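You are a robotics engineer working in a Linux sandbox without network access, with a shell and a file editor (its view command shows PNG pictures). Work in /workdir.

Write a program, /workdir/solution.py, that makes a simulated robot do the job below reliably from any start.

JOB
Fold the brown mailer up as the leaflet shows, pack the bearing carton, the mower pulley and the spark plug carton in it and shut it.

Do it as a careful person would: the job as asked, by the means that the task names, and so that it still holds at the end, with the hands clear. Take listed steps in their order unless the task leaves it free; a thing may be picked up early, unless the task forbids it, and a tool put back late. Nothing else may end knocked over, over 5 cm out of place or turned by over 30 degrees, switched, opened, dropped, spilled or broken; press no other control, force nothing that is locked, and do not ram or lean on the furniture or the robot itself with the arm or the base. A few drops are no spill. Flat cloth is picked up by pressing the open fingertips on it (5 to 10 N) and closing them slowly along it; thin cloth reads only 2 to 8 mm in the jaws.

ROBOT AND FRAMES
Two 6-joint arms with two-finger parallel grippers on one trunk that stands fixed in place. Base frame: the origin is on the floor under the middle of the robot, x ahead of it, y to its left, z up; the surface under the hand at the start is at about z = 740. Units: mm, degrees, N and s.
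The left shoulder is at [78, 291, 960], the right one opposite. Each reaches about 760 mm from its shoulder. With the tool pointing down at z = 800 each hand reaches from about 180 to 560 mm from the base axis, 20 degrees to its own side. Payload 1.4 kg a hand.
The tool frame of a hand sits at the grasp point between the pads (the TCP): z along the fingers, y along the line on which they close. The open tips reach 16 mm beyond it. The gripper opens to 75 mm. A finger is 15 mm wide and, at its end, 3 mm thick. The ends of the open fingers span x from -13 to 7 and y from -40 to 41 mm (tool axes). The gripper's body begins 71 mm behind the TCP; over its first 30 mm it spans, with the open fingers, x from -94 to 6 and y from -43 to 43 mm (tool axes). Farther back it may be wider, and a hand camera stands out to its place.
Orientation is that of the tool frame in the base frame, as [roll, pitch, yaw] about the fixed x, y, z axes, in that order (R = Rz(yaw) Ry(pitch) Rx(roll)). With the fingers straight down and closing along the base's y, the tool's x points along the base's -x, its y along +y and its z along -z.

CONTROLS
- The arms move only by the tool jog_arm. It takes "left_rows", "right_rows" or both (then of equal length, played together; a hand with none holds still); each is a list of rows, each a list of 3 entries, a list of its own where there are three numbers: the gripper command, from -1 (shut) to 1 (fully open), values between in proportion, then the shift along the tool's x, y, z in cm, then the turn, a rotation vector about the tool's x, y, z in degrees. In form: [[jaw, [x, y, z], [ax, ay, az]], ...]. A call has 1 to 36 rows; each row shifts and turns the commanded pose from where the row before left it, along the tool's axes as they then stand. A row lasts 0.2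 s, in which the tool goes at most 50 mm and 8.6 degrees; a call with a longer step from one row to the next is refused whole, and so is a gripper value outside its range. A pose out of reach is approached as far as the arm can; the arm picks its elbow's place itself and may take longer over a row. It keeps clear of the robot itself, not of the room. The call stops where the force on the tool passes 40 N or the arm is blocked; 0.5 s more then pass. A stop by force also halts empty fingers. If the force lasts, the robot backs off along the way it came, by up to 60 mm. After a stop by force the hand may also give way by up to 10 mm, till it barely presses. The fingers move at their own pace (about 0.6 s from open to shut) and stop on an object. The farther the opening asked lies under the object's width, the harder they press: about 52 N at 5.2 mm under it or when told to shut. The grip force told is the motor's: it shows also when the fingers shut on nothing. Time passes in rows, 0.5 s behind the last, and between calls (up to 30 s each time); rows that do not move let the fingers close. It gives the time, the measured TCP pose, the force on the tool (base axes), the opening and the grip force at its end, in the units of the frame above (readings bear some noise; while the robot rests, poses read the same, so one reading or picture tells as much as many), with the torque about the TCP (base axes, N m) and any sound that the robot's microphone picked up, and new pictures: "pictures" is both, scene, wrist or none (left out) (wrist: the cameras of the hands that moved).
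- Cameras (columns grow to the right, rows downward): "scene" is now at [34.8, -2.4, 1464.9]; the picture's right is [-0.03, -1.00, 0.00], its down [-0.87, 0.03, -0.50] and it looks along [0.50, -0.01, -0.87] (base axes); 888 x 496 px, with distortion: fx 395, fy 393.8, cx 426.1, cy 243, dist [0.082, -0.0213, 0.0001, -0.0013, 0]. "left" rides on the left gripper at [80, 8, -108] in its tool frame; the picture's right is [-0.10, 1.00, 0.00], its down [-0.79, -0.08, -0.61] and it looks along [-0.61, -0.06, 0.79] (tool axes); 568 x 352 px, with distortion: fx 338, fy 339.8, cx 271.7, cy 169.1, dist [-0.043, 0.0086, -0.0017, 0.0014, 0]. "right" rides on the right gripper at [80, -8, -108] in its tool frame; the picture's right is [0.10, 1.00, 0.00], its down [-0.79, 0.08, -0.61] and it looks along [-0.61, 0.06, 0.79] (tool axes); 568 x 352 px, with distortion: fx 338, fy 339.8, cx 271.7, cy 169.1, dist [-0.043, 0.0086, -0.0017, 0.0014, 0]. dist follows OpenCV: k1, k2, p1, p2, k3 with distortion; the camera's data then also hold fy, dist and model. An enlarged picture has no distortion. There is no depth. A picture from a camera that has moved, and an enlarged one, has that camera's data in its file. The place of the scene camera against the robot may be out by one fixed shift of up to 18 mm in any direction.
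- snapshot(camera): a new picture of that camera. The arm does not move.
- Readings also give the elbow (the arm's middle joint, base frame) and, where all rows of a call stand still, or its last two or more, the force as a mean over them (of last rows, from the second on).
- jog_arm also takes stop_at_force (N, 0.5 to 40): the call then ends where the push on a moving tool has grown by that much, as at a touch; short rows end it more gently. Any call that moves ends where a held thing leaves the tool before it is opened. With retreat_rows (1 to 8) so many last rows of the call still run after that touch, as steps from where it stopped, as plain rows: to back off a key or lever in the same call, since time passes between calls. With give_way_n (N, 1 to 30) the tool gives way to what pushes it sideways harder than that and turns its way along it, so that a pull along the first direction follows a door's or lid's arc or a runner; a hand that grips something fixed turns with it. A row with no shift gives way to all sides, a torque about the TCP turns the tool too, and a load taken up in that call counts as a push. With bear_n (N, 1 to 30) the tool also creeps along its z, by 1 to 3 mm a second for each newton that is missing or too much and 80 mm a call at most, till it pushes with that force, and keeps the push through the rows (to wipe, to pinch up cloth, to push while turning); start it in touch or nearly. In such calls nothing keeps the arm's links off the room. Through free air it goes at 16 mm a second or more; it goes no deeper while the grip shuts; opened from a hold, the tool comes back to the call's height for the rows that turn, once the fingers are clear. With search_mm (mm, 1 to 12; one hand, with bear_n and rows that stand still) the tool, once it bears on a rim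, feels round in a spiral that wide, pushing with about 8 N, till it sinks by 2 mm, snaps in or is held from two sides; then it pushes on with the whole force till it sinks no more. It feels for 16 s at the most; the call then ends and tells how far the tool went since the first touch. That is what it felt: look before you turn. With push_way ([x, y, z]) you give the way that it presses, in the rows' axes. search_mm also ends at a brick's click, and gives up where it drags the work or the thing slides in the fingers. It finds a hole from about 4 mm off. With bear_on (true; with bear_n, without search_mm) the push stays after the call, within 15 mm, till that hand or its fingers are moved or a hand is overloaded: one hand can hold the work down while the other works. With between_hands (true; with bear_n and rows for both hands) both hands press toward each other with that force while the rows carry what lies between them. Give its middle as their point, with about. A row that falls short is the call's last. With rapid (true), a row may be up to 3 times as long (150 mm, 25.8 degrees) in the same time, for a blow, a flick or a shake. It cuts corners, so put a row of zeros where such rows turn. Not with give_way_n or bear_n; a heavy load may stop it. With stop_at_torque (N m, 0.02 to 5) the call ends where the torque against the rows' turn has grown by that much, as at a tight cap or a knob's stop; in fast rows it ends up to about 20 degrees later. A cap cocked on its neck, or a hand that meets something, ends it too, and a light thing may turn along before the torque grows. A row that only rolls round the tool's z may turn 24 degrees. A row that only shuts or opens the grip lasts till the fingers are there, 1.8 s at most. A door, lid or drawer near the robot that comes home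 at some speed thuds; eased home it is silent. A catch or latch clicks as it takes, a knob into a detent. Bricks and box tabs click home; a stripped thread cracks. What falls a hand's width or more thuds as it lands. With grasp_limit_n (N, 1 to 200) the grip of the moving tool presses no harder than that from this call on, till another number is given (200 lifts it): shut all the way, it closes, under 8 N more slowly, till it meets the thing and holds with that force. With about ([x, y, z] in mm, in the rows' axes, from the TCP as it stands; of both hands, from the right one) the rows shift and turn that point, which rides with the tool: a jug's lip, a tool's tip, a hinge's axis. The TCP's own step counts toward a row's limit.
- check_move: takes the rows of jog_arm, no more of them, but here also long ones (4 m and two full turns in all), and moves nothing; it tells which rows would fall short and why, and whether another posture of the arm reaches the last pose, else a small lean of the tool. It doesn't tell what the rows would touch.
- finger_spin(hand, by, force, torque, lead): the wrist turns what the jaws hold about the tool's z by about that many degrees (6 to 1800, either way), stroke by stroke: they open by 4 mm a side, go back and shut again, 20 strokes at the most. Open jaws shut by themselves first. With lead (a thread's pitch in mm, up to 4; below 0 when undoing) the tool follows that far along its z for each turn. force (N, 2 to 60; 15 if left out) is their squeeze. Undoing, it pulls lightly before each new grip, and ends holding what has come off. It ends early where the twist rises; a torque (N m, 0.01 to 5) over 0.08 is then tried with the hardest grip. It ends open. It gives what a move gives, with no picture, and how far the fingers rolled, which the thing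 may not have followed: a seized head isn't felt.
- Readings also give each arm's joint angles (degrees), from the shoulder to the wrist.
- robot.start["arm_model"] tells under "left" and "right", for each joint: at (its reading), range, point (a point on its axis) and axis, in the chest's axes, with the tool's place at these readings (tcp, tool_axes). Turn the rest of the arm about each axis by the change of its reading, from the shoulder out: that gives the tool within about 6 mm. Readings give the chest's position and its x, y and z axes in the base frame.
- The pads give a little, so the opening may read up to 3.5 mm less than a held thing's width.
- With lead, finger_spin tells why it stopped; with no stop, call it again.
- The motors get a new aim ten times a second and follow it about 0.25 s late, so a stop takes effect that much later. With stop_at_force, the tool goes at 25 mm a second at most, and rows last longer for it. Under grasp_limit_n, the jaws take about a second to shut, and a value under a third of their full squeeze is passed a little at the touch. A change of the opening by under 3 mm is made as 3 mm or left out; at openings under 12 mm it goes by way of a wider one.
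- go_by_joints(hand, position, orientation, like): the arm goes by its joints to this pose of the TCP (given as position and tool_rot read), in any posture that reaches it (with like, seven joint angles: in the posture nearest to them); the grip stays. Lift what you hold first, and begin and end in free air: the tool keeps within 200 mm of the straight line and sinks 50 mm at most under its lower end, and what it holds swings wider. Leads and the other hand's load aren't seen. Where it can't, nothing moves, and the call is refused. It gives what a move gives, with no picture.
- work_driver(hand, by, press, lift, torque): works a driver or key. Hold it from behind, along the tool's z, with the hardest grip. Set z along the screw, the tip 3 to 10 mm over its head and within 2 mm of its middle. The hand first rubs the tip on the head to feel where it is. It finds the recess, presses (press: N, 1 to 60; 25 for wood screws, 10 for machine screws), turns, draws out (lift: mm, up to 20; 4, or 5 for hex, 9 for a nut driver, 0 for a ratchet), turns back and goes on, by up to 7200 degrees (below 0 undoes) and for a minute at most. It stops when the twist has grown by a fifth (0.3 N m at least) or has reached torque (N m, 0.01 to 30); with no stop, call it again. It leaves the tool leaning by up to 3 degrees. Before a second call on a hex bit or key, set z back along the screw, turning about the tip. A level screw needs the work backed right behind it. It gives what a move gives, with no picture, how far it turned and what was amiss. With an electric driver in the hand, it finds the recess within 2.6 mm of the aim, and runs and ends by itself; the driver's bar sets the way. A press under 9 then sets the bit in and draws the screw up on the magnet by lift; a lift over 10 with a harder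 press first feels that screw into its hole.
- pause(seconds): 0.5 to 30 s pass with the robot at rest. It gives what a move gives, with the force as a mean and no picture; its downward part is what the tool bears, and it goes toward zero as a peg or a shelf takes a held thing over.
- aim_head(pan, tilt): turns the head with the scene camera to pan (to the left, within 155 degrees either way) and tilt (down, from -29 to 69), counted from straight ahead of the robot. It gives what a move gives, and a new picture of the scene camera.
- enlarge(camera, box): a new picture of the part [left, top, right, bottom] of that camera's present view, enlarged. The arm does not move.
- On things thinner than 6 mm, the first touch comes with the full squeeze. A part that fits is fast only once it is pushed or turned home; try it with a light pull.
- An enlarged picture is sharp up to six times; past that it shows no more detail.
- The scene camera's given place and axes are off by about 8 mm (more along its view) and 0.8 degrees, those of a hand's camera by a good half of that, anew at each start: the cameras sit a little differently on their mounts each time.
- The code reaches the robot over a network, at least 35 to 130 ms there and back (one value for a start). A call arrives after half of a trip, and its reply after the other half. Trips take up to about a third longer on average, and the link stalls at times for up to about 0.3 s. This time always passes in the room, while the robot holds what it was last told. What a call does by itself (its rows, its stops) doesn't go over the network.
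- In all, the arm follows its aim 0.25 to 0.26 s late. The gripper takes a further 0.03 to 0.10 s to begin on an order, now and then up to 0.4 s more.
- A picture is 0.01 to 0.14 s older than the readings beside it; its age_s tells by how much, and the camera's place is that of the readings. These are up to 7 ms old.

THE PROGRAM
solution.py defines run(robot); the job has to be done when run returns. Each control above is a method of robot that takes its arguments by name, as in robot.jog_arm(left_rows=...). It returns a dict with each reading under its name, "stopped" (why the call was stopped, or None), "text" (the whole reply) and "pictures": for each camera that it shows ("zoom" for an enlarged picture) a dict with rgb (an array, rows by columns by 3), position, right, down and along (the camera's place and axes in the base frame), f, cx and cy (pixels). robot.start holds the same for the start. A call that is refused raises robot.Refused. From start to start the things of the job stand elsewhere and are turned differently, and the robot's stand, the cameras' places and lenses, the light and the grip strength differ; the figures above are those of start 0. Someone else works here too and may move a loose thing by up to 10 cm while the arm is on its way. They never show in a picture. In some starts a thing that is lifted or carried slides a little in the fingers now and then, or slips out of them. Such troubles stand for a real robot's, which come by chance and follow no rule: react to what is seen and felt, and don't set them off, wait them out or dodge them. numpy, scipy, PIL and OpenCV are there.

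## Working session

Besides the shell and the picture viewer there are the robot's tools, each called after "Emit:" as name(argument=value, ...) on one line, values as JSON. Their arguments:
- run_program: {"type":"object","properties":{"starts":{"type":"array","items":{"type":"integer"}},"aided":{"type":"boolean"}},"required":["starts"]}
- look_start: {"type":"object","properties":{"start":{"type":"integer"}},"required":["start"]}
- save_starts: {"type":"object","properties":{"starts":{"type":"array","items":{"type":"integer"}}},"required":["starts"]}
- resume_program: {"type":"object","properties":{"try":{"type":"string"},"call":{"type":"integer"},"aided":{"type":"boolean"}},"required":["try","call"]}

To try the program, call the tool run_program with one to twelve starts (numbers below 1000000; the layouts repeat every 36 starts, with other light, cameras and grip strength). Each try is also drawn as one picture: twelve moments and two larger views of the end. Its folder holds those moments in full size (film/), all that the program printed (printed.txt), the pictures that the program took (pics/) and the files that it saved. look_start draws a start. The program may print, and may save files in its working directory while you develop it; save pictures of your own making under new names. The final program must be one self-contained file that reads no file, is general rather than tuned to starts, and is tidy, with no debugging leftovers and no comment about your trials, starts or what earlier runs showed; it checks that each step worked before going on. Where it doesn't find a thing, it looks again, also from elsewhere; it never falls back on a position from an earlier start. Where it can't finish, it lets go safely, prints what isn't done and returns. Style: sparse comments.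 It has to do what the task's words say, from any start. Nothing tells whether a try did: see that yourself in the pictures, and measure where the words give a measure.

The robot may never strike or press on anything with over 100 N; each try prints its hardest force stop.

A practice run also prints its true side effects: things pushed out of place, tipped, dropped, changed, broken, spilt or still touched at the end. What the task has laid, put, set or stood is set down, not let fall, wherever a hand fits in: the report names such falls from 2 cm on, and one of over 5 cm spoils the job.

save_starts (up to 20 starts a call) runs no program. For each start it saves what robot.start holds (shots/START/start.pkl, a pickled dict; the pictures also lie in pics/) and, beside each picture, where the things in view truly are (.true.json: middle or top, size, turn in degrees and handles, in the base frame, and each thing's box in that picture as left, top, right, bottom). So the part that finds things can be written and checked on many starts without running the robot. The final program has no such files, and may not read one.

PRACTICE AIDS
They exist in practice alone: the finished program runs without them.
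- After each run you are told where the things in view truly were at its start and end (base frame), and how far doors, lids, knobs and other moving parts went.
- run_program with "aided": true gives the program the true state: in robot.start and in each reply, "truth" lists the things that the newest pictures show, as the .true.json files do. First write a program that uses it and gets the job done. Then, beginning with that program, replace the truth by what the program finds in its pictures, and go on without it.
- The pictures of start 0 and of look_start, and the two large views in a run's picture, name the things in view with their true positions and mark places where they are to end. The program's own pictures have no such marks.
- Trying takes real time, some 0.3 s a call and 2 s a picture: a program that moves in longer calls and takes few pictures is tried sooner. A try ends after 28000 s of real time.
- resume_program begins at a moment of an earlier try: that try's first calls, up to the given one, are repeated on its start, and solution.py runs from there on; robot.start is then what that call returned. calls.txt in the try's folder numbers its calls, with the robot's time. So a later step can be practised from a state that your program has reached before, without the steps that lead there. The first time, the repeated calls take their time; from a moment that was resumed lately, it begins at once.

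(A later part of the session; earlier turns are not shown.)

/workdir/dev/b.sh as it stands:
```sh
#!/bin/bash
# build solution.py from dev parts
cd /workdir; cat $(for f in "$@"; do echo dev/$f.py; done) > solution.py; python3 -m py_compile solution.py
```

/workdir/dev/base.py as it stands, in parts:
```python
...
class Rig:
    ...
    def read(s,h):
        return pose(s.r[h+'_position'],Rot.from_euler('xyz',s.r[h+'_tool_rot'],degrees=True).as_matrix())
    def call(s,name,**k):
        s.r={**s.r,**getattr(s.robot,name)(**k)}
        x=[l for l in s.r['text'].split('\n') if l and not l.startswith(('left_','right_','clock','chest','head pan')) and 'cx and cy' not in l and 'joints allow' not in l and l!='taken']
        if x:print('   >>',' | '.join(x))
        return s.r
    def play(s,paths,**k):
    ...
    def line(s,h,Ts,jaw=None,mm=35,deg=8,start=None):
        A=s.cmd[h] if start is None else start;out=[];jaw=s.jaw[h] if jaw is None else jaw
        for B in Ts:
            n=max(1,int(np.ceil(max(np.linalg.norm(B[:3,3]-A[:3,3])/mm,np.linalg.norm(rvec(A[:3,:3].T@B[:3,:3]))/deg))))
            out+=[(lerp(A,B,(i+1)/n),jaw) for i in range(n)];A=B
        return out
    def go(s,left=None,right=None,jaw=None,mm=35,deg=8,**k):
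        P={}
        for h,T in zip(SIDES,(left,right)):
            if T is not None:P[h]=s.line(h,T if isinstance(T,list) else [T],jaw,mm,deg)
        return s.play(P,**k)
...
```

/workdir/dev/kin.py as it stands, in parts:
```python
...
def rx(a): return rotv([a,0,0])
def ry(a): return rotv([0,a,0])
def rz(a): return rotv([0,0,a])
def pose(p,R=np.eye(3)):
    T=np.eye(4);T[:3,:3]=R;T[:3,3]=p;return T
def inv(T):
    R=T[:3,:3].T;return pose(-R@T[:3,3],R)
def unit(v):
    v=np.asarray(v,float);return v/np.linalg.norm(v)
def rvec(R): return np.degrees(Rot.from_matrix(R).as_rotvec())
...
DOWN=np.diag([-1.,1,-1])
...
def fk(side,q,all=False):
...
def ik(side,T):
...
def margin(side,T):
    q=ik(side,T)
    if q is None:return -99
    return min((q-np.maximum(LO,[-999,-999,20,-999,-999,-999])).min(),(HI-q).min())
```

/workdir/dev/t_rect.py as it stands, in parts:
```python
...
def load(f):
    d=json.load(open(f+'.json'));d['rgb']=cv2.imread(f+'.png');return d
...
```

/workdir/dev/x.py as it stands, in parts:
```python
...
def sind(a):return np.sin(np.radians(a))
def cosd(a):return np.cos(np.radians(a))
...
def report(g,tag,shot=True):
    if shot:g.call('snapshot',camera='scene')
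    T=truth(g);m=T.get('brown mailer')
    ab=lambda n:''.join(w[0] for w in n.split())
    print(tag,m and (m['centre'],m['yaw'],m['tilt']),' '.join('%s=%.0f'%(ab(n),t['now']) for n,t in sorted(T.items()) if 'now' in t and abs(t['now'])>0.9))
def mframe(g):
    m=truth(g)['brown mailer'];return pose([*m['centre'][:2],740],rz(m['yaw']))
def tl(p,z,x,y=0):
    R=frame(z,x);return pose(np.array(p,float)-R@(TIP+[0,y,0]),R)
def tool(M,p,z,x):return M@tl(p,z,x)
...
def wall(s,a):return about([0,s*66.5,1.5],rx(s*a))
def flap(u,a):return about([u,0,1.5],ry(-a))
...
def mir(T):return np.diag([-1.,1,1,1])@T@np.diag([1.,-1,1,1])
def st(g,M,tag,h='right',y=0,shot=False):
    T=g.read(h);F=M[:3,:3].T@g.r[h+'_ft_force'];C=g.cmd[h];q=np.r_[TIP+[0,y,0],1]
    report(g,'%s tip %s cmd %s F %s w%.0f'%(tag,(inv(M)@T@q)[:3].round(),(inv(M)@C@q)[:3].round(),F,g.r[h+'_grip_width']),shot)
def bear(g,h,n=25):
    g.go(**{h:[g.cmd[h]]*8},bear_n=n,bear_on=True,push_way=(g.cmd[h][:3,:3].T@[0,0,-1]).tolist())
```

View /workdir/pics/m.png

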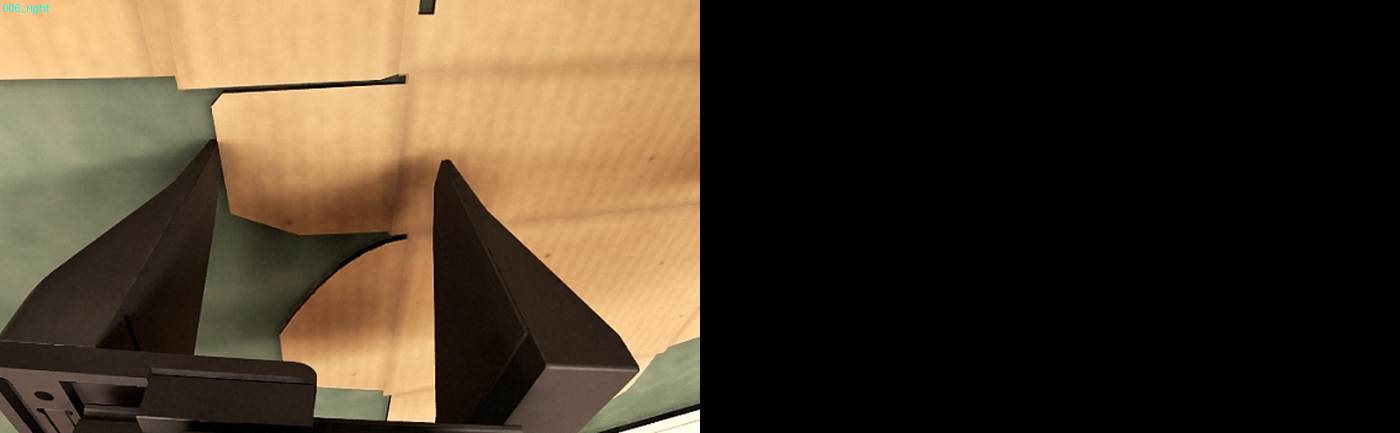

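```bash
cd /workdir; python3 - <<'E'
from PIL import Image
ims=[Image.open(f'runs/019_start0/pics/{n}_right.png').crop((110,50,290,210)).resize((540,480),Image.LANCZOS) for n in ('006','007','009')]
M=Image.new('RGB',(1620,480))
for i,m in enumerate(ims):M.paste(m,(540*i,0))
M.save('pics/m.png')
E
```

```text
(no output)
```

View /workdir/pics/m.png

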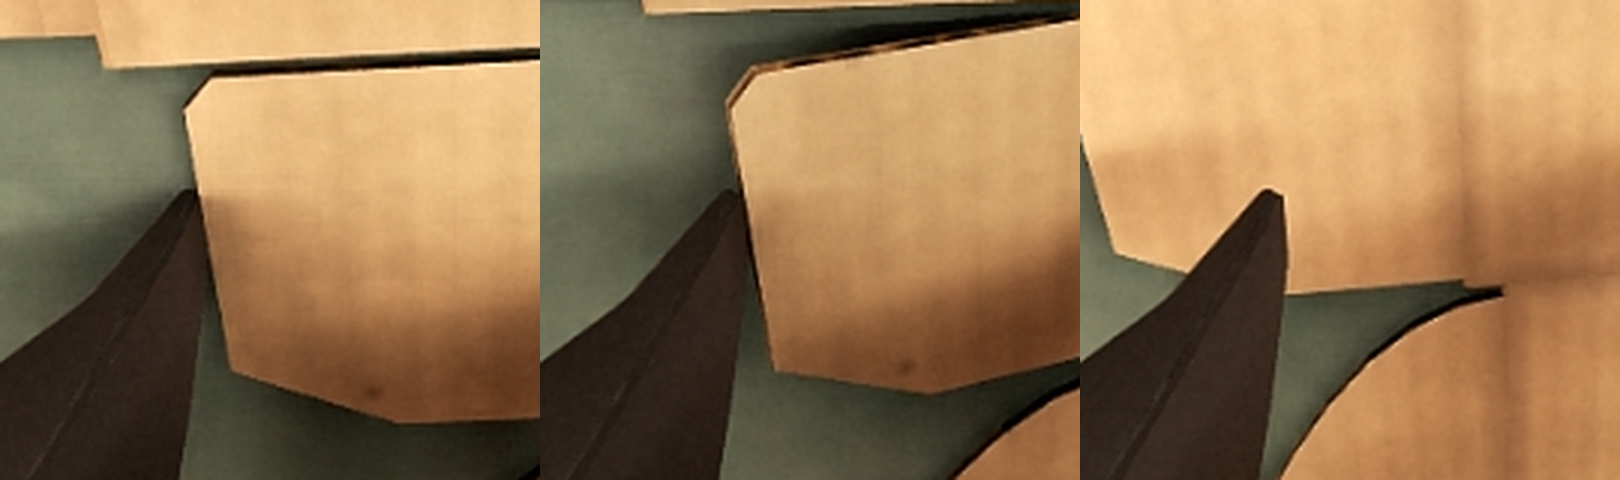

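```bash
cd /workdir; cat > dev/e3.py <<'E'
def run(robot):
    g=Rig(robot);M=mframe(g)
    R=lambda p,t=12,f=0:tl(p,[-sind(t),sind(f),-cosd(t)],[0,-1,0],-37.5)
    def both(Ts,**k):g.go(left=[M@mir(T) for T in Ts],right=[M@T for T in Ts],**k)
    def P(a,c,r,v,N,t):
        F=np.array([-N*cosd(a)-1.5*sind(a),-N*sind(a)+1.5*cosd(a)])/[.27,.45]
        return R([c+r*cosd(a)+F[0],v,r*sind(a)+F[1]+3],t)
    def s2(tag):
        st(g,M,tag+' R',y=-37.5);st(g,M,tag+' L','left',y=37.5)
    for c,r,v,N,t in ((105,62.5,93,8,12),(105,62.5,-93,11,15),(178,69.5,0,9,12)):
        e=c+r
        both([R([e+15,v,80],t)],jaw=1);both([R([e+12,v,-5],t)])
        both([R([e-N/.27,v,-5],t)],mm=8);s2('push')
        both([P(a,c,r,v,N,t) for a in range(0,56,5)],mm=6,pictures='both');s2('up')
        both([R([c+r*cosd(55)+8,v,r*sind(55)-5],t),R([e+15,v,45],t),R([e+15,v,80],t)],mm=10);report(g,'rel')
        M=mframe(g)
E
dev/b.sh kin base x e3
```

```text
(no output)
```

Emit:
run_program(starts=[7], aided=true)

```text
start 7: the program ran to its end; ended at 33 s after 18 calls; force stops 1, the hardest at 40 N; side effects: none; picture: runs/020_start7/film.png
truly, at the start (base frame, mm): brown mailer middle [367.0, -46.0, 741.0], turned -90.0 degrees; bearing carton middle [418.0, 270.0, 748.0], turned 34.0 degrees; brown mailer inside top [371.0, -46.0, 743.0], turned -90.0 degrees; mower pulley middle [452.0, -342.0, 748.0], turned -23.0 degrees; spark plug carton middle [492.0, 403.0, 749.0], turned -170.0 degrees; brown mailer left inner wall middle [368.0, 169.0, 741.0], turned to 0.0 degrees (shut 90.0, open 0.0); brown mailer right front ear middle [268.0, -180.0, 741.0], turned to -0.0 degrees (shut 90.0, open 0.0); brown mailer right outer wall middle [367.0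, -188.0, 741.0], turned to 0.0 degrees (shut 90.0, open 0.0); brown mailer front wall middle [268.0, -45.0, 741.0], turned to 0.0 degrees (shut 90.0, open 0.0); brown mailer left wall top middle [368.0, 133.0, 741.0], turned to 0.0 degrees (shut 90.0, open 0.0); brown mailer right wall top middle [366.0, -225.0, 741.0], turned to 0.0 degrees (shut 90.0, open 0.0); brown mailer left outer wall middle [368.0, 96.0, 741.0], turned to 0.0 degrees (shut 90.0, open 0.0); brown mailer left front ear middle [269.0, 90.0, 741.0], turned to -0.0 degrees (shut 90.0, open 0.0); brown mailer right inner wall middle [366.0, -261.0, 741.0], turned to 0.0 degrees (shut 90.0, open 0.0); brown mailer right back ear middle [465.0, -181.0, 741.0], turned to 0.0 degrees (shut 90.0, open 0.0); brown mailer back wall middle [467.0, -46.0, 741.0], turned to -0.0 degrees (shut 90.0, open 0.0)
truly, at the end (base frame, mm): brown mailer middle [343.0, -44.0, 742.0], turned -92.0 degrees; bearing carton middle [418.0, 270.0, 748.0], turned 34.0 degrees; brown mailer inside top [347.0, -44.0, 743.0], turned -92.0 degrees; mower pulley middle [452.0, -342.0, 748.0], turned -23.0 degrees; spark plug carton middle [492.0, 403.0, 749.0], turned -170.0 degrees; brown mailer left inner wall middle [350.0, 171.0, 742.0], turned to 0.1 degrees (shut 90.0, open 0.0); brown mailer right inner wall middle [335.0, -259.0, 742.0], turned to -1.1 degrees (shut 90.0, open 0.0); brown mailer left wall top middle [349.0, 135.0, 742.0], turned to -0.3 degrees (shut 90.0, open 0.0); brown mailer right wall top middle [336.0, -222.0, 742.0], turned to -0.0 degrees (shut 90.0, open 0.0); brown mailer left outer wall middle [348.0, 98.0, 742.0], turned to 0.3 degrees (shut 90.0, open 0.0); brown mailer right outer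 wall middle [338.0, -185.0, 742.0], turned to 0.5 degrees (shut 90.0, open 0.0); brown mailer left back ear middle [446.0, 87.0, 749.0], turned to 15.3 degrees (shut 90.0, open 0.0); brown mailer left front ear middle [249.0, 94.0, 748.0], turned to 13.1 degrees (shut 90.0, open 0.0); brown mailer right back ear middle [437.0, -180.0, 751.0], turned to 17.8 degrees (shut 90.0, open 0.0); brown mailer right front ear middle [239.0, -174.0, 749.0], turned to 15.4 degrees (shut 90.0, open 0.0); brown mailer left lid wing middle [546.0, 72.0, 742.0], turned to 0.1 degrees (shut 90.0, open 0.0)
truly, parts that move: brown mailer left inner wall turns from 90 (shut) to 0 (open) degrees: 0 at the start, 0 to 0.1 on the way, 0.1 at the end; brown mailer right front ear turns from 90 (shut) to 0 (open) degrees: -0 at the start, -0 to 33.9 on the way, 15.4 at the end; brown mailer right outer wall turns from 90 (shut) to 0 (open) degrees: 0 at the start, 0 to 0.5 on the way, 0.5 at the end; brown mailer front wall turns from 90 (shut) to 0 (open) degrees: 0 at the start, 0 to 0 on the way, 0 at the end; brown mailer left wall top turns from 90 (shut) to 0 (open) degrees: 0 at the start, -0.3 to 0 on the way, -0.3 at the end; brown mailer right wall top turns from 90 (shut) to 0 (open) degrees: 0 at the start, 0 to 0 on the way, -0 at the end; brown mailer left outer wall turns from 90 (shut) to 0 (open) degrees: 0 at the start, 0 to 0.3 on the way, 0.3 at the end; brown mailer left front ear turns from 90 (shut) to 0 (open) degrees: -0 at the start, -0 to 26.6 on the way, 13.1 at the end
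push R tip [166.  94.  -1.] cmd [138.  93.  -5.] F [ 5.3 -2.5  2. ] w75 ([367.0, -49.0, 742.0], -91.0, 0) 
push L tip [-166.   91.    1.] cmd [-138.   93.   -5.] F [-6.4 -3.1  2.5] w75 ([367.0, -49.0, 742.0], -91.0, 0) 
up R tip [148.  88.  42.] cmd [119.  93.  42.] F [ 5.7 -7.6  2.8] w75 ([362.0, -46.0, 742.0], -91.0, 0) lbe=38 rbe=44
up L tip [-154.   88.   40.] cmd [-119.   93.   42.] F [-5.6 -1.   1.5] w75 ([362.0, -46.0, 742.0], -91.0, 0) lbe=38 rbe=44
rel ([362.0, -47.0, 742.0], -91.0, 0) lbe=15 rbe=18
   >> stops so far: 1, the hardest at 40 N | stopped in row 3 (left hand): the force on the tool passed its limit at 40 N (the readings are from after the stop); the commanded pose is now the measured one
STOP stopped in row 3 (left hand): the force on the tool passed its limit at 40 N (the readings are from after the stop); the commanded pose is now the measured one
   >> stops so far: 1, the hardest at 40 N
push R tip [155. -94.  -1.] cmd [127. -93.  -5.] F [ 5.8 -0.3  5.6] w75 ([362.0, -43.0, 742.0], -92.0, 0) lbe=15 rbe=18
push L tip [-178.  -96.    1.] cmd [-127.  -93.   -5.] F [-11.1   1.7  11.9] w75 ([362.0, -43.0, 742.0], -92.0, 0) lbe=15 rbe=18
   >> stops so far: 1, the hardest at 40 N
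up R tip [ 151. -108.   34.] cmd [113. -93.  36.] F [ 7.5 -0.4  1. ] w75 ([348.0, -49.0, 742.0], -92.0, 0) lbe=15 lfe=27 rbe=18 rfe=34
up L tip [-165. -109.   30.] cmd [-113.  -93.   36.] F [-7.9  0.1  2.7] w75 ([348.0, -49.0, 742.0], -92.0, 0) lbe=15 lfe=27 rbe=18 rfe=34
   >> stops so far: 1, the hardest at 40 N
rel ([348.0, -51.0, 742.0], -92.0, 0) lbe=15 lfe=13 rbe=18 rfe=16
   >> stops so far: 1, the hardest at 40 N
   >> stops so far: 1, the hardest at 40 N
   >> stops so far: 1, the hardest at 40 N
push R tip [240.   1.  -1.] cmd [214.   0.  -5.] F [ 7.6 -1.9  2.3] w75 ([349.0, -47.0, 742.0], -92.0, 0) lbe=15 lfe=13 rbe=18 rfe=16
push L tip [-251.   -1.    0.] cmd [-214.    0.   -5.] F [-10.8  -4.    4.6] w75 ([349.0, -47.0, 742.0], -92.0, 0) lbe=15 lfe=13 rbe=18 rfe=16
   >> stops so far: 1, the hardest at 40 N
up R tip [199.  -3.  45.] cmd [194.   0.  45.] F [ 0.9  2.9 -1.2] w75 ([343.0, -44.0, 742.0], -92.0, 0) lbe=15 lfe=13 rbe=18 rfe=15 riw=-1
up L tip [-201.   -8.   44.] cmd [-194.    0.   45.] F [-0.5 -0.4 -1.2] w75 ([343.0, -44.0, 742.0], -92.0, 0) lbe=15 lfe=13 rbe=18 rfe=15 riw=-1
   >> stops so far: 1, the hardest at 40 N
rel ([343.0, -44.0, 742.0], -92.0, 0) lbe=15 lfe=13 rbe=18 rfe=15 riw=-1
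```

```bash
cd /workdir
sed -i "s/ and l!='taken'\]/ and l!='taken' and not l.startswith('stops so far')]/" dev/base.py
cat > dev/e3.py <<'E'
R=lambda p,t=12,f=0:tl(p,[-sind(t),sind(f),-cosd(t)],[0,-1,0],-37.5)
def both(g,M,Ts,**k):g.go(left=[M@mir(T) for T in Ts],right=[M@T for T in Ts],**k)
def lift_ears(g,M,v):
    c,r,N,t=105,62.5,8,12;e=c+r
    def P(a):
        F=np.array([-N*cosd(a)-1.5*sind(a),-N*sind(a)+1.5*cosd(a)])/[.27,.45]
        return R([c+r*cosd(a)+F[0],v,r*sind(a)+F[1]+3],t)
    both(g,M,[R([e+15,v,80],t),R([e+15,v,20],t)],jaw=1)
    both(g,M,[R([e+12,v,-5],t),R([e-N/.27,v,-5],t)]+[P(a) for a in range(0,61,5)],mm=7)
    both(g,M,[R([c+r*cosd(55)+8,v,r*sind(55)-5],t),R([e+15,v,45],t),R([e+15,v,60],t)],mm=10);report(g,'ears')
def run(robot):
    g=Rig(robot);M=mframe(g)
    lift_ears(g,M,93);M=mframe(g)
    L=lambda p:tool(M,p,[sind(20),0,-cosd(20)],[0,-1,0])
    g.play({'left':g.line('left',[L([-100,0,80]),L([-20,0,20])],-1),'right':g.line('right',[M@R([190,98,20],40)],1)})
    g.go(left=L([-20,0,0]),right=M@R([185,98,4],40),mm=7);bear(g,'left')
    G=lambda th,ph,y=0:M@wall(1,th)@flap(105,ph)@tl([138,98,1.5],[-1,0,0],[0,-1,0],y)
    g.go(right=[M@R([152,98,4],40),G(0,50,-37.5)],mm=8,pictures='wrist');st(g,M,'scoop',y=-37.5)
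    g.play({'right':[(G(0,50,-37.5*k),2*k-1) for k in (.8,.6,.4,.2,0,0,0)]},pictures='wrist');st(g,M,'pinch')
    for a in (20,40,58):
        g.go(right=[G(b,50) for b in np.linspace(a-15,a,4)],pictures='both');st(g,M,'wall %d'%a)
    g.go(right=[G(b,40) for b in (50,40,30)],pictures='wrist');st(g,M,'back')
    g.go(right=[g.cmd['right']]*3,jaw=0)
    g.go(right=g.cmd['right']@pose([0,0,-60]),pictures='both');st(g,M,'rel')
E
dev/b.sh kin base x e3
```

```text
(no output)
```

Emit:
run_program(starts=[7], aided=true)

```text
start 7: the program ran to its end; ended at 29 s after 15 calls; force stops 0; side effects: spares box is still touched; picture: runs/021_start7/film.png
truly, at the start (base frame, mm): brown mailer middle [367.0, -46.0, 741.0], turned -90.0 degrees; bearing carton middle [418.0, 270.0, 748.0], turned 34.0 degrees; brown mailer inside top [371.0, -46.0, 743.0], turned -90.0 degrees; mower pulley middle [452.0, -342.0, 748.0], turned -23.0 degrees; spark plug carton middle [492.0, 403.0, 749.0], turned -170.0 degrees; brown mailer left inner wall middle [368.0, 169.0, 741.0], turned to 0.0 degrees (shut 90.0, open 0.0); brown mailer right front ear middle [268.0, -180.0, 741.0], turned to -0.0 degrees (shut 90.0, open 0.0); brown mailer right outer wall middle [367.0, -188.0, 741.0], turned to 0.0 degrees (shut 90.0, open 0.0); brown mailer front wall middle [268.0, -45.0, 741.0], turned to 0.0 degrees (shut 90.0, open 0.0); brown mailer left wall top middle [368.0, 133.0, 741.0], turned to 0.0 degrees (shut 90.0, open 0.0); brown mailer right wall top middle [366.0, -225.0, 741.0], turned to 0.0 degrees (shut 90.0, open 0.0); brown mailer left outer wall middle [368.0, 96.0, 741.0], turned to 0.0 degrees (shut 90.0, open 0.0); brown mailer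 left front ear middle [269.0, 90.0, 741.0], turned to -0.0 degrees (shut 90.0, open 0.0); brown mailer right inner wall middle [366.0, -261.0, 741.0], turned to 0.0 degrees (shut 90.0, open 0.0); brown mailer right back ear middle [465.0, -181.0, 741.0], turned to 0.0 degrees (shut 90.0, open 0.0); brown mailer back wall middle [467.0, -46.0, 741.0], turned to -0.0 degrees (shut 90.0, open 0.0)
truly, at the end (base frame, mm): brown mailer middle [365.0, -56.0, 741.0], turned -91.0 degrees; bearing carton middle [418.0, 270.0, 748.0], turned 34.0 degrees; brown mailer inside top [369.0, -56.0, 743.0], turned -91.0 degrees; mower pulley middle [452.0, -342.0, 748.0], turned -23.0 degrees; spark plug carton middle [492.0, 403.0, 749.0], turned -170.0 degrees; brown mailer right back ear middle [456.0, -186.0, 768.0], turned to 37.1 degrees (shut 90.0, open 0.0); brown mailer right wall top middle [363.0, -235.0, 742.0], turned to -0.0 degrees (shut 90.0, open 0.0); brown mailer back wall middle [464.0, -57.0, 751.0], turned to 16.2 degrees (shut 90.0, open 0.0); brown mailer right outer wall middle [364.0, -198.0, 742.0], turned to 0.0 degrees (shut 90.0, open 0.0); brown mailer right inner wall middle [363.0, -272.0, 742.0], turned to -0.0 degrees (shut 90.0, open 0.0); brown mailer front wall middle [266.0, -55.0, 742.0], turned to 0.0 degrees (shut 90.0, open 0.0); brown mailer left outer wall middle [367.0, 86.0, 742.0], turned to 0.0 degrees (shut 90.0, open 0.0); brown mailer left back ear middle [462.0, 76.0, 760.0], turned to 18.3 degrees (shut 90.0, open 0.0); brown mailer left front ear middle [268.0, 80.0, 742.0], turned to 0.0 degrees (shut 90.0, open 0.0); brown mailer right lid wing middle [558.0, -181.0, 779.0], turned to 0.0 degrees (shut 90.0, open 0.0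); brown mailer left wall top middle [367.0, 122.0, 742.0], turned to -0.0 degrees (shut 90.0, open 0.0)
truly, parts that move: brown mailer left inner wall turns from 90 (shut) to 0 (open) degrees: 0 at the start, 0 to 0 on the way, -0 at the end; brown mailer right front ear turns from 90 (shut) to 0 (open) degrees: -0 at the start, -0 to -0 on the way, 0 at the end; brown mailer right outer wall turns from 90 (shut) to 0 (open) degrees: 0 at the start, 0 to 0 on the way, 0 at the end; brown mailer front wall turns from 90 (shut) to 0 (open) degrees: 0 at the start, 0 to 0 on the way, 0 at the end; brown mailer left wall top turns from 90 (shut) to 0 (open) degrees: 0 at the start, 0 to 0 on the way, -0 at the end; brown mailer right wall top turns from 90 (shut) to 0 (open) degrees: 0 at the start, 0 to 0 on the way, -0 at the end; brown mailer left outer wall turns from 90 (shut) to 0 (open) degrees: 0 at the start, 0 to 0.1 on the way, 0 at the end; brown mailer left front ear turns from 90 (shut) to 0 (open) degrees: -0 at the start, -0 to -0 on the way, 0 at the end
ears ([361.0, -48.0, 742.0], -91.0, 0) lbe=18 rbe=22
scoop tip [131.  97.  22.] cmd [126.  98.  27.] F [ 1.6  0.5 -1.7] w75 ([365.0, -56.0, 741.0], -91.0, 0) lbe=18 rbe=50
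pinch tip [134.  98.  29.] cmd [126.  98.  27.] F [ 3.  -4.9  3.7] w3 ([365.0, -56.0, 742.0], -91.0, 0) lbe=18 rbe=52
wall 20 tip [134.  92.  37.] cmd [126.  87.  36.] F [3.7 4.7 1.6] w2 ([365.0, -56.0, 741.0], -91.0, 0) bw=14 lbe=18 rbe=52
wall 40 tip [133.  81.  44.] cmd [126.  74.  41.] F [5.  1.9 2.1] w2 ([365.0, -56.0, 741.0], -91.0, 0) bw=31 lbe=18 rbe=52
wall 58 tip [133.  67.  46.] cmd [126.  62.  42.] F [ 5.  -1.5  8.6] w2 ([365.0, -56.0, 741.0], -91.0, 0) bw=49 lbe=18 rbe=52
back tip [138.  88.  36.] cmd [130.  83.  36.] F [ 1.8 -3.2  1.4] w2 ([365.0, -56.0, 741.0], -91.0, 0) bw=21 lbe=18 rbe=43
rel tip [177.  61.  66.] cmd [176.  64.  69.] F [-0.3  0.5 -1.6] w37 ([365.0, -56.0, 741.0], -91.0, 0) bw=16 lbe=18 rbe=37
```

```bash
cd /workdir
python3 - <<'E'
s=open('dev/e3.py').read()
open('dev/ops.py','w').write(s[:s.index('def run')])
E
cat > dev/e4.py <<'E'
def run(robot):
    g=Rig(robot);M=mframe(g)
    lift_ears(g,M,93);M=mframe(g)
    L=lambda p:tool(M,p,[sind(10),0,-cosd(10)],[0,-1,0])
    g.play({'left':g.line('left',[L([-100,0,80]),L([-50,0,20])],-1),'right':g.line('right',[M@R([190,98,20],40)],1)})
    g.go(left=L([-50,0,0]),right=M@R([185,98,4],40),mm=7);bear(g,'left');report(g,'held');M=mframe(g)
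    A=lambda a,r=45:M@R([105+r*cosd(a),98,max(4,r*sind(a))],max(10,min(40,95-a)))
    def fold(a,t):
        g.go(right=[A(b) for b in np.linspace(5,a,int(a/12)+2)])
        if t:g.call('pause',seconds=t)
        report(g,'%d %ds'%(a,t))
        g.go(right=[A(b) for b in np.linspace(a,5,int(a/12)+2)]);report(g,'     rel')
    g.go(right=A(5),mm=10)
    for a,t in ((55,0),(55,10),(55,30),(95,0),(95,30)):fold(a,t)
    g.call('pause',seconds=30);report(g,'later')
    G=lambda ph,y=0:M@flap(105,ph)@tl([138,98,1.5],[-1,0,0],[0,-1,0],y)
    g.go(right=[A(40),A(70),G(90,-37.5)])
    g.play({'right':[(G(90,-37.5*k),2*k-1) for k in (.8,.6,.4,.2,0,0,0)]});g.call('pause',seconds=10);report(g,'pinch')
    g.play({'right':[(G(90,-37.5*k),2*k-1) for k in (.2,.4,.6,.8,1)]})
    g.go(right=[A(70),A(40),A(5)]);report(g,'     rel')
    for a,t in ((135,0),(135,30),(180,0),(180,30)):fold(a,t)
E
dev/b.sh kin base x ops e4
```

```text
(no output)
```

Emit:
run_program(starts=[7], aided=true)

```text
start 7: the program ran to its end; ended at 241 s after 59 calls; force stops 0; side effects: spares box is still touched; spares box right back ear is still touched; picture: runs/022_start7/film.png
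truly, at the start (base frame, mm): brown mailer middle [367.0, -46.0, 741.0], turned -90.0 degrees; bearing carton middle [418.0, 270.0, 748.0], turned 34.0 degrees; brown mailer inside top [371.0, -46.0, 743.0], turned -90.0 degrees; mower pulley middle [452.0, -342.0, 748.0], turned -23.0 degrees; spark plug carton middle [492.0, 403.0, 749.0], turned -170.0 degrees; brown mailer left inner wall middle [368.0, 169.0, 741.0], turned to 0.0 degrees (shut 90.0, open 0.0); brown mailer right front ear middle [268.0, -180.0, 741.0], turned to -0.0 degrees (shut 90.0, open 0.0); brown mailer right outer wall middle [367.0, -188.0, 741.0], turned to 0.0 degrees (shut 90.0, open 0.0); brown mailer front wall middle [268.0, -45.0, 741.0], turned to 0.0 degrees (shut 90.0, open 0.0); brown mailer left wall top middle [368.0, 133.0, 741.0], turned to 0.0 degrees (shut 90.0, open 0.0); brown mailer right wall top middle [366.0, -225.0, 741.0], turned to 0.0 degrees (shut 90.0, open 0.0); brown mailer left outer wall middle [368.0, 96.0, 741.0], turned to 0.0 degrees (shut 90.0, open 0.0); brown mailer left front ear middle [269.0, 90.0, 741.0], turned to -0.0 degrees (shut 90.0, open 0.0); brown mailer right inner wall middle [366.0, -261.0, 741.0], turned to 0.0 degrees (shut 90.0, open 0.0); brown mailer right back ear middle [465.0, -181.0, 741.0], turned to 0.0 degrees (shut 90.0, open 0.0); brown mailer back wall middle [467.0, -46.0, 741.0], turned to -0.0 degrees (shut 90.0, open 0.0)
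truly, at the end (base frame, mm): brown mailer middle [363.0, -50.0, 741.0], turned -91.0 degrees; bearing carton middle [418.0, 270.0, 748.0], turned 34.0 degrees; brown mailer inside top [367.0, -50.0, 743.0], turned -91.0 degrees; mower pulley middle [452.0, -342.0, 748.0], turned -23.0 degrees; spark plug carton middle [492.0, 403.0, 749.0], turned -170.0 degrees; brown mailer right back ear middle [459.0, -145.0, 769.0], turned to 115.5 degrees (shut 90.0, open 0.0); brown mailer back wall middle [463.0, -53.0, 741.0], turned to -0.0 degrees (shut 90.0, open 0.0); brown mailer left outer wall middle [366.0, 92.0, 742.0], turned to 0.0 degrees (shut 90.0, open 0.0); brown mailer front wall middle [263.0, -48.0, 742.0], turned to 0.0 degrees (shut 90.0, open 0.0); brown mailer lid middle [561.0, -55.0, 741.0], turned to 0.0 degrees (shut 90.0, open 0.0); brown mailer left back ear middle [465.0, 81.0, 751.0], turned to 18.1 degrees (shut 90.0, open 0.0); brown mailer right lid wing middle [559.0, -177.0, 742.0], turned to 0.0 degrees (shut 90.0, open 0.0); brown mailer left wall top middle [367.0, 129.0, 742.0], turned to -0.0 degrees (shut 90.0, open 0.0); brown mailer left front ear middle [267.0, 87.0, 742.0], turned to 0.0 degrees (shut 90.0, open 0.0); brown mailer right outer wall middle [359.0, -192.0, 741.0], turned to 0.0 degrees (shut 90.0, open 0.0); brown mailer left inner wall middle [368.0, 165.0, 742.0], turned to -0.0 degrees (shut 90.0, open 0.0)
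truly, parts that move: brown mailer left inner wall turns from 90 (shut) to 0 (open) degrees: 0 at the start, 0 to 0 on the way, -0 at the end; brown mailer right front ear turns from 90 (shut) to 0 (open) degrees: -0 at the start, -0 to -0 on the way, -0 at the end; brown mailer right outer wall turns from 90 (shut) to 0 (open) degrees: 0 at the start, 0 to 0 on the way, 0 at the end; brown mailer front wall turns from 90 (shut) to 0 (open) degrees: 0 at the start, 0 to 0 on the way, 0 at the end; brown mailer left wall top turns from 90 (shut) to 0 (open) degrees: 0 at the start, 0 to 0 on the way, -0 at the end; brown mailer right wall top turns from 90 (shut) to 0 (open) degrees: 0 at the start, 0 to 0 on the way, -0 at the end; brown mailer left outer wall turns from 90 (shut) to 0 (open) degrees: 0 at the start, 0 to 0 on the way, 0 at the end; brown mailer left front ear turns from 90 (shut) to 0 (open) degrees: -0 at the start, -0 to -0 on the way, 0 at the end
be=21
held ([361.0, -48.0, 741.0], -91.0, 0) lbe=18 rbe=21
55 0s ([361.0, -48.0, 741.0], -91.0, 0) lbe=18 rbe=49
     rel ([361.0, -48.0, 741.0], -91.0, 0) lbe=18 rbe=24
55 10s ([362.0, -48.0, 741.0], -91.0, 0) lbe=18 rbe=48
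     rel ([362.0, -48.0, 741.0], -91.0, 0) lbe=18 rbe=25
55 30s ([362.0, -48.0, 741.0], -91.0, 0) lbe=18 rbe=49
     rel ([362.0, -48.0, 741.0], -91.0, 0) lbe=18 rbe=26
95 0s ([362.0, -48.0, 741.0], -91.0, 0) lbe=18 rbe=84
     rel ([362.0, -48.0, 741.0], -91.0, 0) lbe=18 rbe=41
95 30s ([362.0, -49.0, 741.0], -91.0, 0) lbe=18 rbe=87
     rel ([362.0, -49.0, 741.0], -91.0, 0) lbe=18 rbe=50
later ([362.0, -49.0, 741.0], -91.0, 0) lbe=18 rbe=50
pinch ([362.0, -49.0, 741.0], -91.0, 0) lbe=18 rbe=92
     rel ([362.0, -49.0, 741.0], -91.0, 0) lbe=18 rbe=52
   >> right hand out of reach, approached as far as the arm can: row 15 (row 15: the arm would meet the other arm; short by 8.0 mm and 0.0 degrees)
STOP None
135 0s ([362.0, -49.0, 741.0], -91.0, 0) lbe=18 rbe=112
   >> right hand out of reach, approached as far as the arm can: row 1 (row 1: the arm would meet the other arm; short by 18.0 mm and 0.0 degrees)
STOP None
     rel ([362.0, -49.0, 741.0], -91.0, 0) lbe=18 rbe=112
   >> right hand out of reach, approached as far as the arm can: row 17 (row 17: the arm would meet the other arm; short by 8.0 mm and 0.0 degrees)
STOP None
135 30s ([363.0, -50.0, 741.0], -91.0, 0) lbe=18 rbe=114
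   >> right hand out of reach, approached as far as the arm can: row 1 (row 1: the arm would meet the other arm; short by 15.0 mm and 0.0 degrees)
STOP None
     rel ([363.0, -50.0, 741.0], -91.0, 0) lbe=18 rbe=114
   >> right hand out of reach, approached as far as the arm can: row 17 (row 17: the arm would meet the other arm; short by 9.0 mm and 0.0 degrees)
STOP None
180 0s ([363.0, -50.0, 741.0], -91.0, 0) lbe=18 rbe=114
   >> right hand out of reach, approached as far as the arm can: row 1 (row 1: the arm would meet the other arm; short by 21.0 mm and 0.0 degrees)
STOP None
     rel ([363.0, -50.0, 741.0], -91.0, 0) lbe=18 rbe=115
   >> right hand out of reach, approached as far as the arm can: row 17 (row 17: the arm would meet the other arm; short by 6.0 mm and 0.0 degrees)
STOP None
180 30s ([363.0, -50.0, 741.0], -91.0, 0) lbe=18 rbe=116
   >> right hand out of reach, approached as far as the arm can: row 1 (row 1: the arm would meet the other arm; short by 22.0 mm and 0.0 degrees)
STOP None
     rel ([363.0, -50.0, 741.0], -91.0, 0) lbe=18 rbe=116
```

```bash
cd /workdir
cat > dev/e5.py <<'E'
import pickle
def run(robot):
    g=Rig(robot);rng=np.random.default_rng(0);out=[]
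    def row(A,B,j):
        D=inv(A)@B;return [j,(D[:3,3]/10).tolist(),rvec(D[:3,:3]).tolist()]
    def rnd(h,p,q):
        for _ in range(200):
            s=1 if h=='left' else -1
            Rm=rx(-s*rng.uniform(-15,70))@ry(-rng.uniform(-15,45))@rz(rng.uniform(-100,100))@DOWN
            if min(margin(h,pose(p,Rm)),margin(h,pose(q,Rm)))>3:return Rm
    for i in range(420):
        if i<320:
            pl=np.array([rng.uniform(300,480),rng.uniform(0,100),rng.uniform(760,900)])
            pr=pl+[rng.uniform(-130,130),-380,rng.uniform(-80,80)];pr[0]=max(pr[0],280);pr[2]=max(pr[2],750);q=pr+[0,380,0]
        else:
            pl=np.array([350,400,900.]);pr=np.array([380,rng.uniform(-300,0),rng.uniform(745,950)]);q=pr-[240,0,0]
        A=rnd('left',pl,pl);B=rnd('right',pr,(pr+2*q)/3)
        if A is None or B is None:continue
        A=pose(pl,A);C=pose(q,B);B=pose(pr,B);j=[float(rng.choice([-1,1])) for _ in range(2)]
        try:r=robot.check_move(left_rows=[row(g.cmd['left'],A,j[0]),row(A,A,j[0])],right_rows=[row(g.cmd['right'],B,j[1]),row(B,C,j[1])])
        except robot.Refused as e:print(e);continue
        out.append((A,B,C,j,r['text']))
    pickle.dump(out,open('cm.pkl','wb'))
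    print(out[0][4]);print(out[-1][4])
E
dev/b.sh kin base x e5
```

```text
(no output)
```

Emit:
run_program(starts=[7])

```text
start 7: the program ran to its end; ended at 31 s after 420 calls; force stops 0; side effects: none; picture: runs/023_start7/film.png
truly, at the start (base frame, mm): brown mailer middle [367.0, -46.0, 741.0], turned -90.0 degrees; bearing carton middle [418.0, 270.0, 748.0], turned 34.0 degrees; brown mailer inside top [371.0, -46.0, 743.0], turned -90.0 degrees; mower pulley middle [452.0, -342.0, 748.0], turned -23.0 degrees; spark plug carton middle [492.0, 403.0, 749.0], turned -170.0 degrees; brown mailer left inner wall middle [368.0, 169.0, 741.0], turned to 0.0 degrees (shut 90.0, open 0.0); brown mailer right front ear middle [268.0, -180.0, 741.0], turned to -0.0 degrees (shut 90.0, open 0.0); brown mailer right outer wall middle [367.0, -188.0, 741.0], turned to 0.0 degrees (shut 90.0, open 0.0); brown mailer front wall middle [268.0, -45.0, 741.0], turned to 0.0 degrees (shut 90.0, open 0.0); brown mailer left wall top middle [368.0, 133.0, 741.0], turned to 0.0 degrees (shut 90.0, open 0.0); brown mailer right wall top middle [366.0, -225.0, 741.0], turned to 0.0 degrees (shut 90.0, open 0.0); brown mailer left outer wall middle [368.0, 96.0, 741.0], turned to 0.0 degrees (shut 90.0, open 0.0); brown mailer left front ear middle [269.0, 90.0, 741.0], turned to -0.0 degrees (shut 90.0, open 0.0); brown mailer right inner wall middle [366.0, -261.0, 741.0], turned to 0.0 degrees (shut 90.0, open 0.0); brown mailer right back ear middle [465.0, -181.0, 741.0], turned to 0.0 degrees (shut 90.0, open 0.0); brown mailer back wall middle [467.0, -46.0, 741.0], turned to -0.0 degrees (shut 90.0, open 0.0)
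truly, at the end (base frame, mm): brown mailer middle [367.0, -46.0, 741.0], turned -90.0 degrees; bearing carton middle [418.0, 270.0, 748.0], turned 34.0 degrees; brown mailer inside top [371.0, -46.0, 743.0], turned -90.0 degrees; mower pulley middle [452.0, -342.0, 748.0], turned -23.0 degrees; spark plug carton middle [492.0, 403.0, 749.0], turned -170.0 degrees; brown mailer left inner wall middle [368.0, 169.0, 741.0], turned to 0.0 degrees (shut 90.0, open 0.0); brown mailer right front ear middle [268.0, -180.0, 741.0], turned to -0.0 degrees (shut 90.0, open 0.0); brown mailer right outer wall middle [367.0, -188.0, 741.0], turned to 0.0 degrees (shut 90.0, open 0.0); brown mailer front wall middle [268.0, -45.0, 741.0], turned to 0.0 degrees (shut 90.0, open 0.0); brown mailer left wall top middle [368.0, 133.0, 741.0], turned to 0.0 degrees (shut 90.0, open 0.0); brown mailer right wall top middle [366.0, -225.0, 741.0], turned to 0.0 degrees (shut 90.0, open 0.0); brown mailer left outer wall middle [368.0, 96.0, 741.0], turned to 0.0 degrees (shut 90.0, open 0.0); brown mailer left front ear middle [269.0, 90.0, 741.0], turned to -0.0 degrees (shut 90.0, open 0.0); brown mailer right inner wall middle [366.0, -261.0, 741.0], turned to 0.0 degrees (shut 90.0, open 0.0); brown mailer right back ear middle [465.0, -181.0, 741.0], turned to 0.0 degrees (shut 90.0, open 0.0); brown mailer back wall middle [467.0, -46.0, 741.0], turned to -0.0 degrees (shut 90.0, open 0.0)
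truly, parts that move: brown mailer left inner wall turns from 90 (shut) to 0 (open) degrees: 0 at the start, 0 to 0 on the way, 0 at the end; brown mailer right front ear turns from 90 (shut) to 0 (open) degrees: -0 at the start, -0 to -0 on the way, -0 at the end; brown mailer right outer wall turns from 90 (shut) to 0 (open) degrees: 0 at the start, 0 to 0 on the way, 0 at the end; brown mailer front wall turns from 90 (shut) to 0 (open) degrees: 0 at the start, 0 to 0 on the way, 0 at the end; brown mailer left wall top turns from 90 (shut) to 0 (open) degrees: 0 at the start, 0 to 0 on the way, 0 at the end; brown mailer right wall top turns from 90 (shut) to 0 (open) degrees: 0 at the start, 0 to 0 on the way, 0 at the end; brown mailer left outer wall turns from 90 (shut) to 0 (open) degrees: 0 at the start, 0 to 0 on the way, 0 at the end; brown mailer left front ear turns from 90 (shut) to 0 (open) degrees: -0 at the start, -0 to -0 on the way, -0 at the end
right hand would fall short: row 2 (row 2: joint 3 at its end (1 is at the shoulder); short by 308.0 mm and 0.0 degrees; another posture of the arm reaches the last pose)
right hand would fall short: row 2 (row 2: the arm would meet the robot's body; short by 30.0 mm and 0.0 degrees; no clear posture reaches the last pose from here)
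```

```bash
cd /workdir; ls runs/023_start7; python3 - <<'E'
import pickle,re,collections
o=pickle.load(open('runs/023_start7/cm.pkl','rb'))
print(len(o))
c=collections.Counter(re.sub(r'[\d.]+ (mm|degrees)','#',t[4]).split('; another')[0].split('; no clear')[0][:170] for t in o)
for k,v in c.most_common(25):print(v,k)
E
```

```text
calls.txt
cm.pkl
film
film.png
pics
printed.txt
solution.py
420
142 every row is in reach
139 right hand would fall short: row 2 (row 2: the arm would meet the other arm; short by # and #
83 right hand would fall short: row 2 (row 2: the arm would meet the robot's body; short by # and #
30 right hand would fall short: row 2 (row 2: joint 6 at its end (1 is at the shoulder); short by # and #
13 right hand would fall short: row 2 (row 2: the arm can't take that pose from this posture; short by # and #
6 right hand would fall short: row 1, 2 (row 1: the arm would meet the robot's body; short by # and #
4 right hand would fall short: row 2 (row 2: joint 4 at its end (1 is at the shoulder); short by # and #
1 right hand would fall short: row 2 (row 2: joint 3 at its end (1 is at the shoulder); short by # and #
1 right hand would fall short: row 2 (row 2: the arm is stretched; short by # and #
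1 left hand would fall short: row 1, 2 (row 1: the arm would meet the robot's body; short by # and #
```

```bash
cd /workdir; cat > dev/t_cm.py <<'E'
import sys;sys.path.insert(0,'dev')
from kin import *
import pickle,re
from scipy.optimize import least_squares
o=pickle.load(open('runs/023_start7/cm.pkl','rb'))
arm=[];body=[];free=[]
for A,B,C,j,t in o:
    m=re.match(r'right hand would fall short: row 2 \(row 2: ([^;]*); short by ([\d.]+)',t)
    if m:
        T=C.copy();T[:3,3]+=unit(B[:3,3]-C[:3,3])*float(m[2])
        if 'other arm' in m[1]:arm.append((A,T,j))
        elif 'body' in m[1]:body.append(T)
    elif t.startswith('every') and A[1,3]<200:free.append((A,C,j))
def pts(h,T):
    q=ik(h,T);_,P=fk(h,q,True);f=lambda p:T[:3,:3]@p+T[:3,3]
    return dict(el=P[1],w1=P[2],w2=P[3],f=f)
def seg(a,b,n=12):return np.linspace(a,b,n)
def sph(h,T,x):
    d=pts(h,T);f=d['f']
    S=[(seg(d['el'],d['w1'],20),x[0]),(seg(d['w1'],d['w2'],6),x[1]),(seg(d['w2'],f([x[2],0,x[3]])),x[4]),(seg(f([x[2],0,x[3]]),f([x[5],0,x[6]])),x[7]),(seg(f([x[8],0,x[9]]),f([x[8],0,x[9]]),1),x[10])]
    return np.vstack([np.c_[p,np.full(len(p),r),np.full(len(p),i)] for i,(p,r) in enumerate(S)])
def dist(A,B,x,w=False):
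    a=sph('left',A,x);b=sph('right',B,x);D=np.linalg.norm(a[:,None,:3]-b[None,:,:3],axis=2)-a[:,None,3]-b[None,:,3]
    i,k=np.unravel_index(D.argmin(),D.shape)
    return (D.min(),int(a[i,4]),int(b[k,4])) if w else D.min()
if __name__=='__main__':
    arm=[a for a in arm if ik('right',a[1]) is not None];free=[a for a in free if ik('right',a[1]) is not None]
    print(len(arm),len(free),len(body))
    x0=np.array([50,50,-44,-80,55,0,0,45,80,-110,30.])
    res=lambda x:np.r_[[dist(A,B,x) for A,B,j in arm],[min(0,dist(A,B,x)) for A,B,j in free],(x-x0)*.02]
    r=least_squares(res,x0,loss='soft_l1',f_scale=4,diff_step=None,max_nfev=25);print(r.x.round(0))
    e=np.array([dist(A,B,r.x,True) for A,B,j in arm]);print(np.percentile(e[:,0],[2,10,25,50,75,90,98]).round(0))
    import collections;print(collections.Counter((int(a),int(b)) for _,a,b in e))
    print(np.sort([dist(A,B,r.x) for A,B,j in free])[:12].round(0))
    for T in body[:30]:
        if ik('right',T) is None:continue
        d=pts('right',T);print(T[:3,3].round(),d['w1'].round(),d['w2'].round(),d['f']([88,0,-120]).round(),d['f']([-44,0,-70]).round())
E
time python3 dev/t_cm.py
```

```text
139 127 83
[  24.   40.  -43. -147.   69.  -39.  -55.   34.  118.  -76.  -22.]
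[-27. -17.  -9.   2.  12.  27.  55.]
Counter({(2, 2): 85, (2, 3): 22, (3, 2): 15, (3, 3): 10, (4, 2): 3, (2, 4): 3, (2, 0): 1})
[-24. -17. -17. -13. -12.  -9.  -8.  -7.  -6.  -4.  -3.  -2.]
[ 222. -161.  938.] [  68. -298. 1059.] [ 126. -281. 1016.] [ 110. -143. 1034.] [ 191. -234.  963.]
[ 194. -164.  780.] [ 216. -261.  993.] [ 228. -258.  920.] [ 109. -187.  900.] [ 232. -213.  835.]
[ 191. -132.  884.] [ 155. -132. 1125.] [ 164. -116. 1053.] [  94. -205.  971.] [ 196. -107.  963.]
[321. -23. 828.] [ 217. -138. 1018.] [ 253. -101.  965.] [179. -27. 872.] [312. -67. 897.]
[195. -41. 864.] [ 237. -102. 1094.] [ 241.  -97. 1020.] [137.  -7. 997.] [234. -80. 925.]
[ 183. -100.  892.] [  84.  -31. 1091.] [  83.  -38. 1018.] [  69. -165.  962.] [150. -50. 949.]
[251. -60. 757.] [ 171. -154.  968.] [ 199. -117.  910.] [ 227. -200.  801.] [226. -63. 836.]
[211. -94. 849.] [ 183. -154. 1085.] [ 192. -143. 1013.] [147. -21. 961.] [ 214. -138.  919.]
[ 211. -145.  790.] [ 291. -309.  893.] [ 252. -307.  829.] [ 244. -203.  923.] [ 228. -226.  784.]
[ 231. -209.  912.] [ 189. -367. 1044.] [ 180. -363.  970.] [ 190. -248. 1050.] [ 211. -289.  916.]
[ 313. -170.  807.] [ 219. -216. 1028.] [ 257. -196.  967.] [ 176. -204.  854.] [ 310. -178.  889.]
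[202. -45. 875.] [ 148.  -34. 1110.] [ 153.  -19. 1038.] [ 125. -135.  965.] [190. -11. 950.]
[ 219. -127.  769.] [ 220.  -51. 1000.] [217. -57. 926.] [ 124. -152.  880.] [238. -82. 835.]
[277. -63. 746.] [ 148. -174.  919.] [ 183. -125.  876.] [ 173. -169.  744.] [245. -76. 822.]
[187. -26. 893.] [ 186. -198. 1039.] [ 223. -169.  981.] [ 108.  -92. 1000.] [224. -94. 921.]
[ 211. -140.  794.] [ 205. -308.  898.] [ 220. -309.  826.] [ 135. -221.  894.] [ 232. -220.  791.]
[301. -57. 761.] [ 262.  -67. 1002.] [276. -51. 931.] [179. -91. 839.] [313. -46. 842.]
[235. -52. 760.] [ 294. -166.  946.] [ 308. -159.  874.] [ 171. -128.  871.] [290. -97. 802.]
[ 211. -252.  787.] [ 256. -375.  981.] [ 240. -369.  909.] [ 155. -259.  924.] [ 240. -317.  828.]
[200. -30. 860.] [ 213. -186. 1022.] [ 243. -164.  958.] [128. -87. 976.] [240. -95. 892.]
[ 194. -283.  880.] [  92. -291. 1103.] [ 129. -282. 1039.] [  73. -212.  932.] [ 182. -297.  961.]
[156. -86. 887.] [ 119. -170. 1115.] [ 134. -139. 1049.] [  31. -130.  955.] [ 170. -107.  966.]
[239. -62. 811.] [ 181. -196. 1004.] [ 210. -171.  941.] [157. -41. 933.] [ 240. -129.  859.]
[ 235. -108.  768.] [ 295. -196.  976.] [ 302. -193.  902.] [ 165. -178.  879.] [ 288. -142.  821.]
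[ 173. -270.  929.] [ 159. -270. 1174.] [ 170. -267. 1101.] [  79. -199. 1019.] [ 191. -283. 1008.]
[ 201. -248.  866.] [ 187. -330. 1090.] [ 195. -331. 1016.] [ 139. -205.  995.] [ 210. -305.  925.]
[265. -14. 812.] [ 258. -173.  972.] [ 300. -147.  916.] [ 178. -129.  850.] [304. -66. 864.]
[ 226. -289.  852.] [ 268. -266. 1091.] [ 268. -266. 1017.] [ 137. -265.  968.] [ 269. -281.  922.]
[208. -51. 783.] [ 265. -129. 1000.] [ 265. -129.  926.] [189. -11. 924.] [ 245. -104.  835.]
[ 206. -154.  844.] [ 209. -201. 1083.] [ 223. -192. 1011.] [ 207. -288.  910.] [ 215. -148.  926.]
real	0m29.785s
user	0m29.890s
sys	0m0.032s
```

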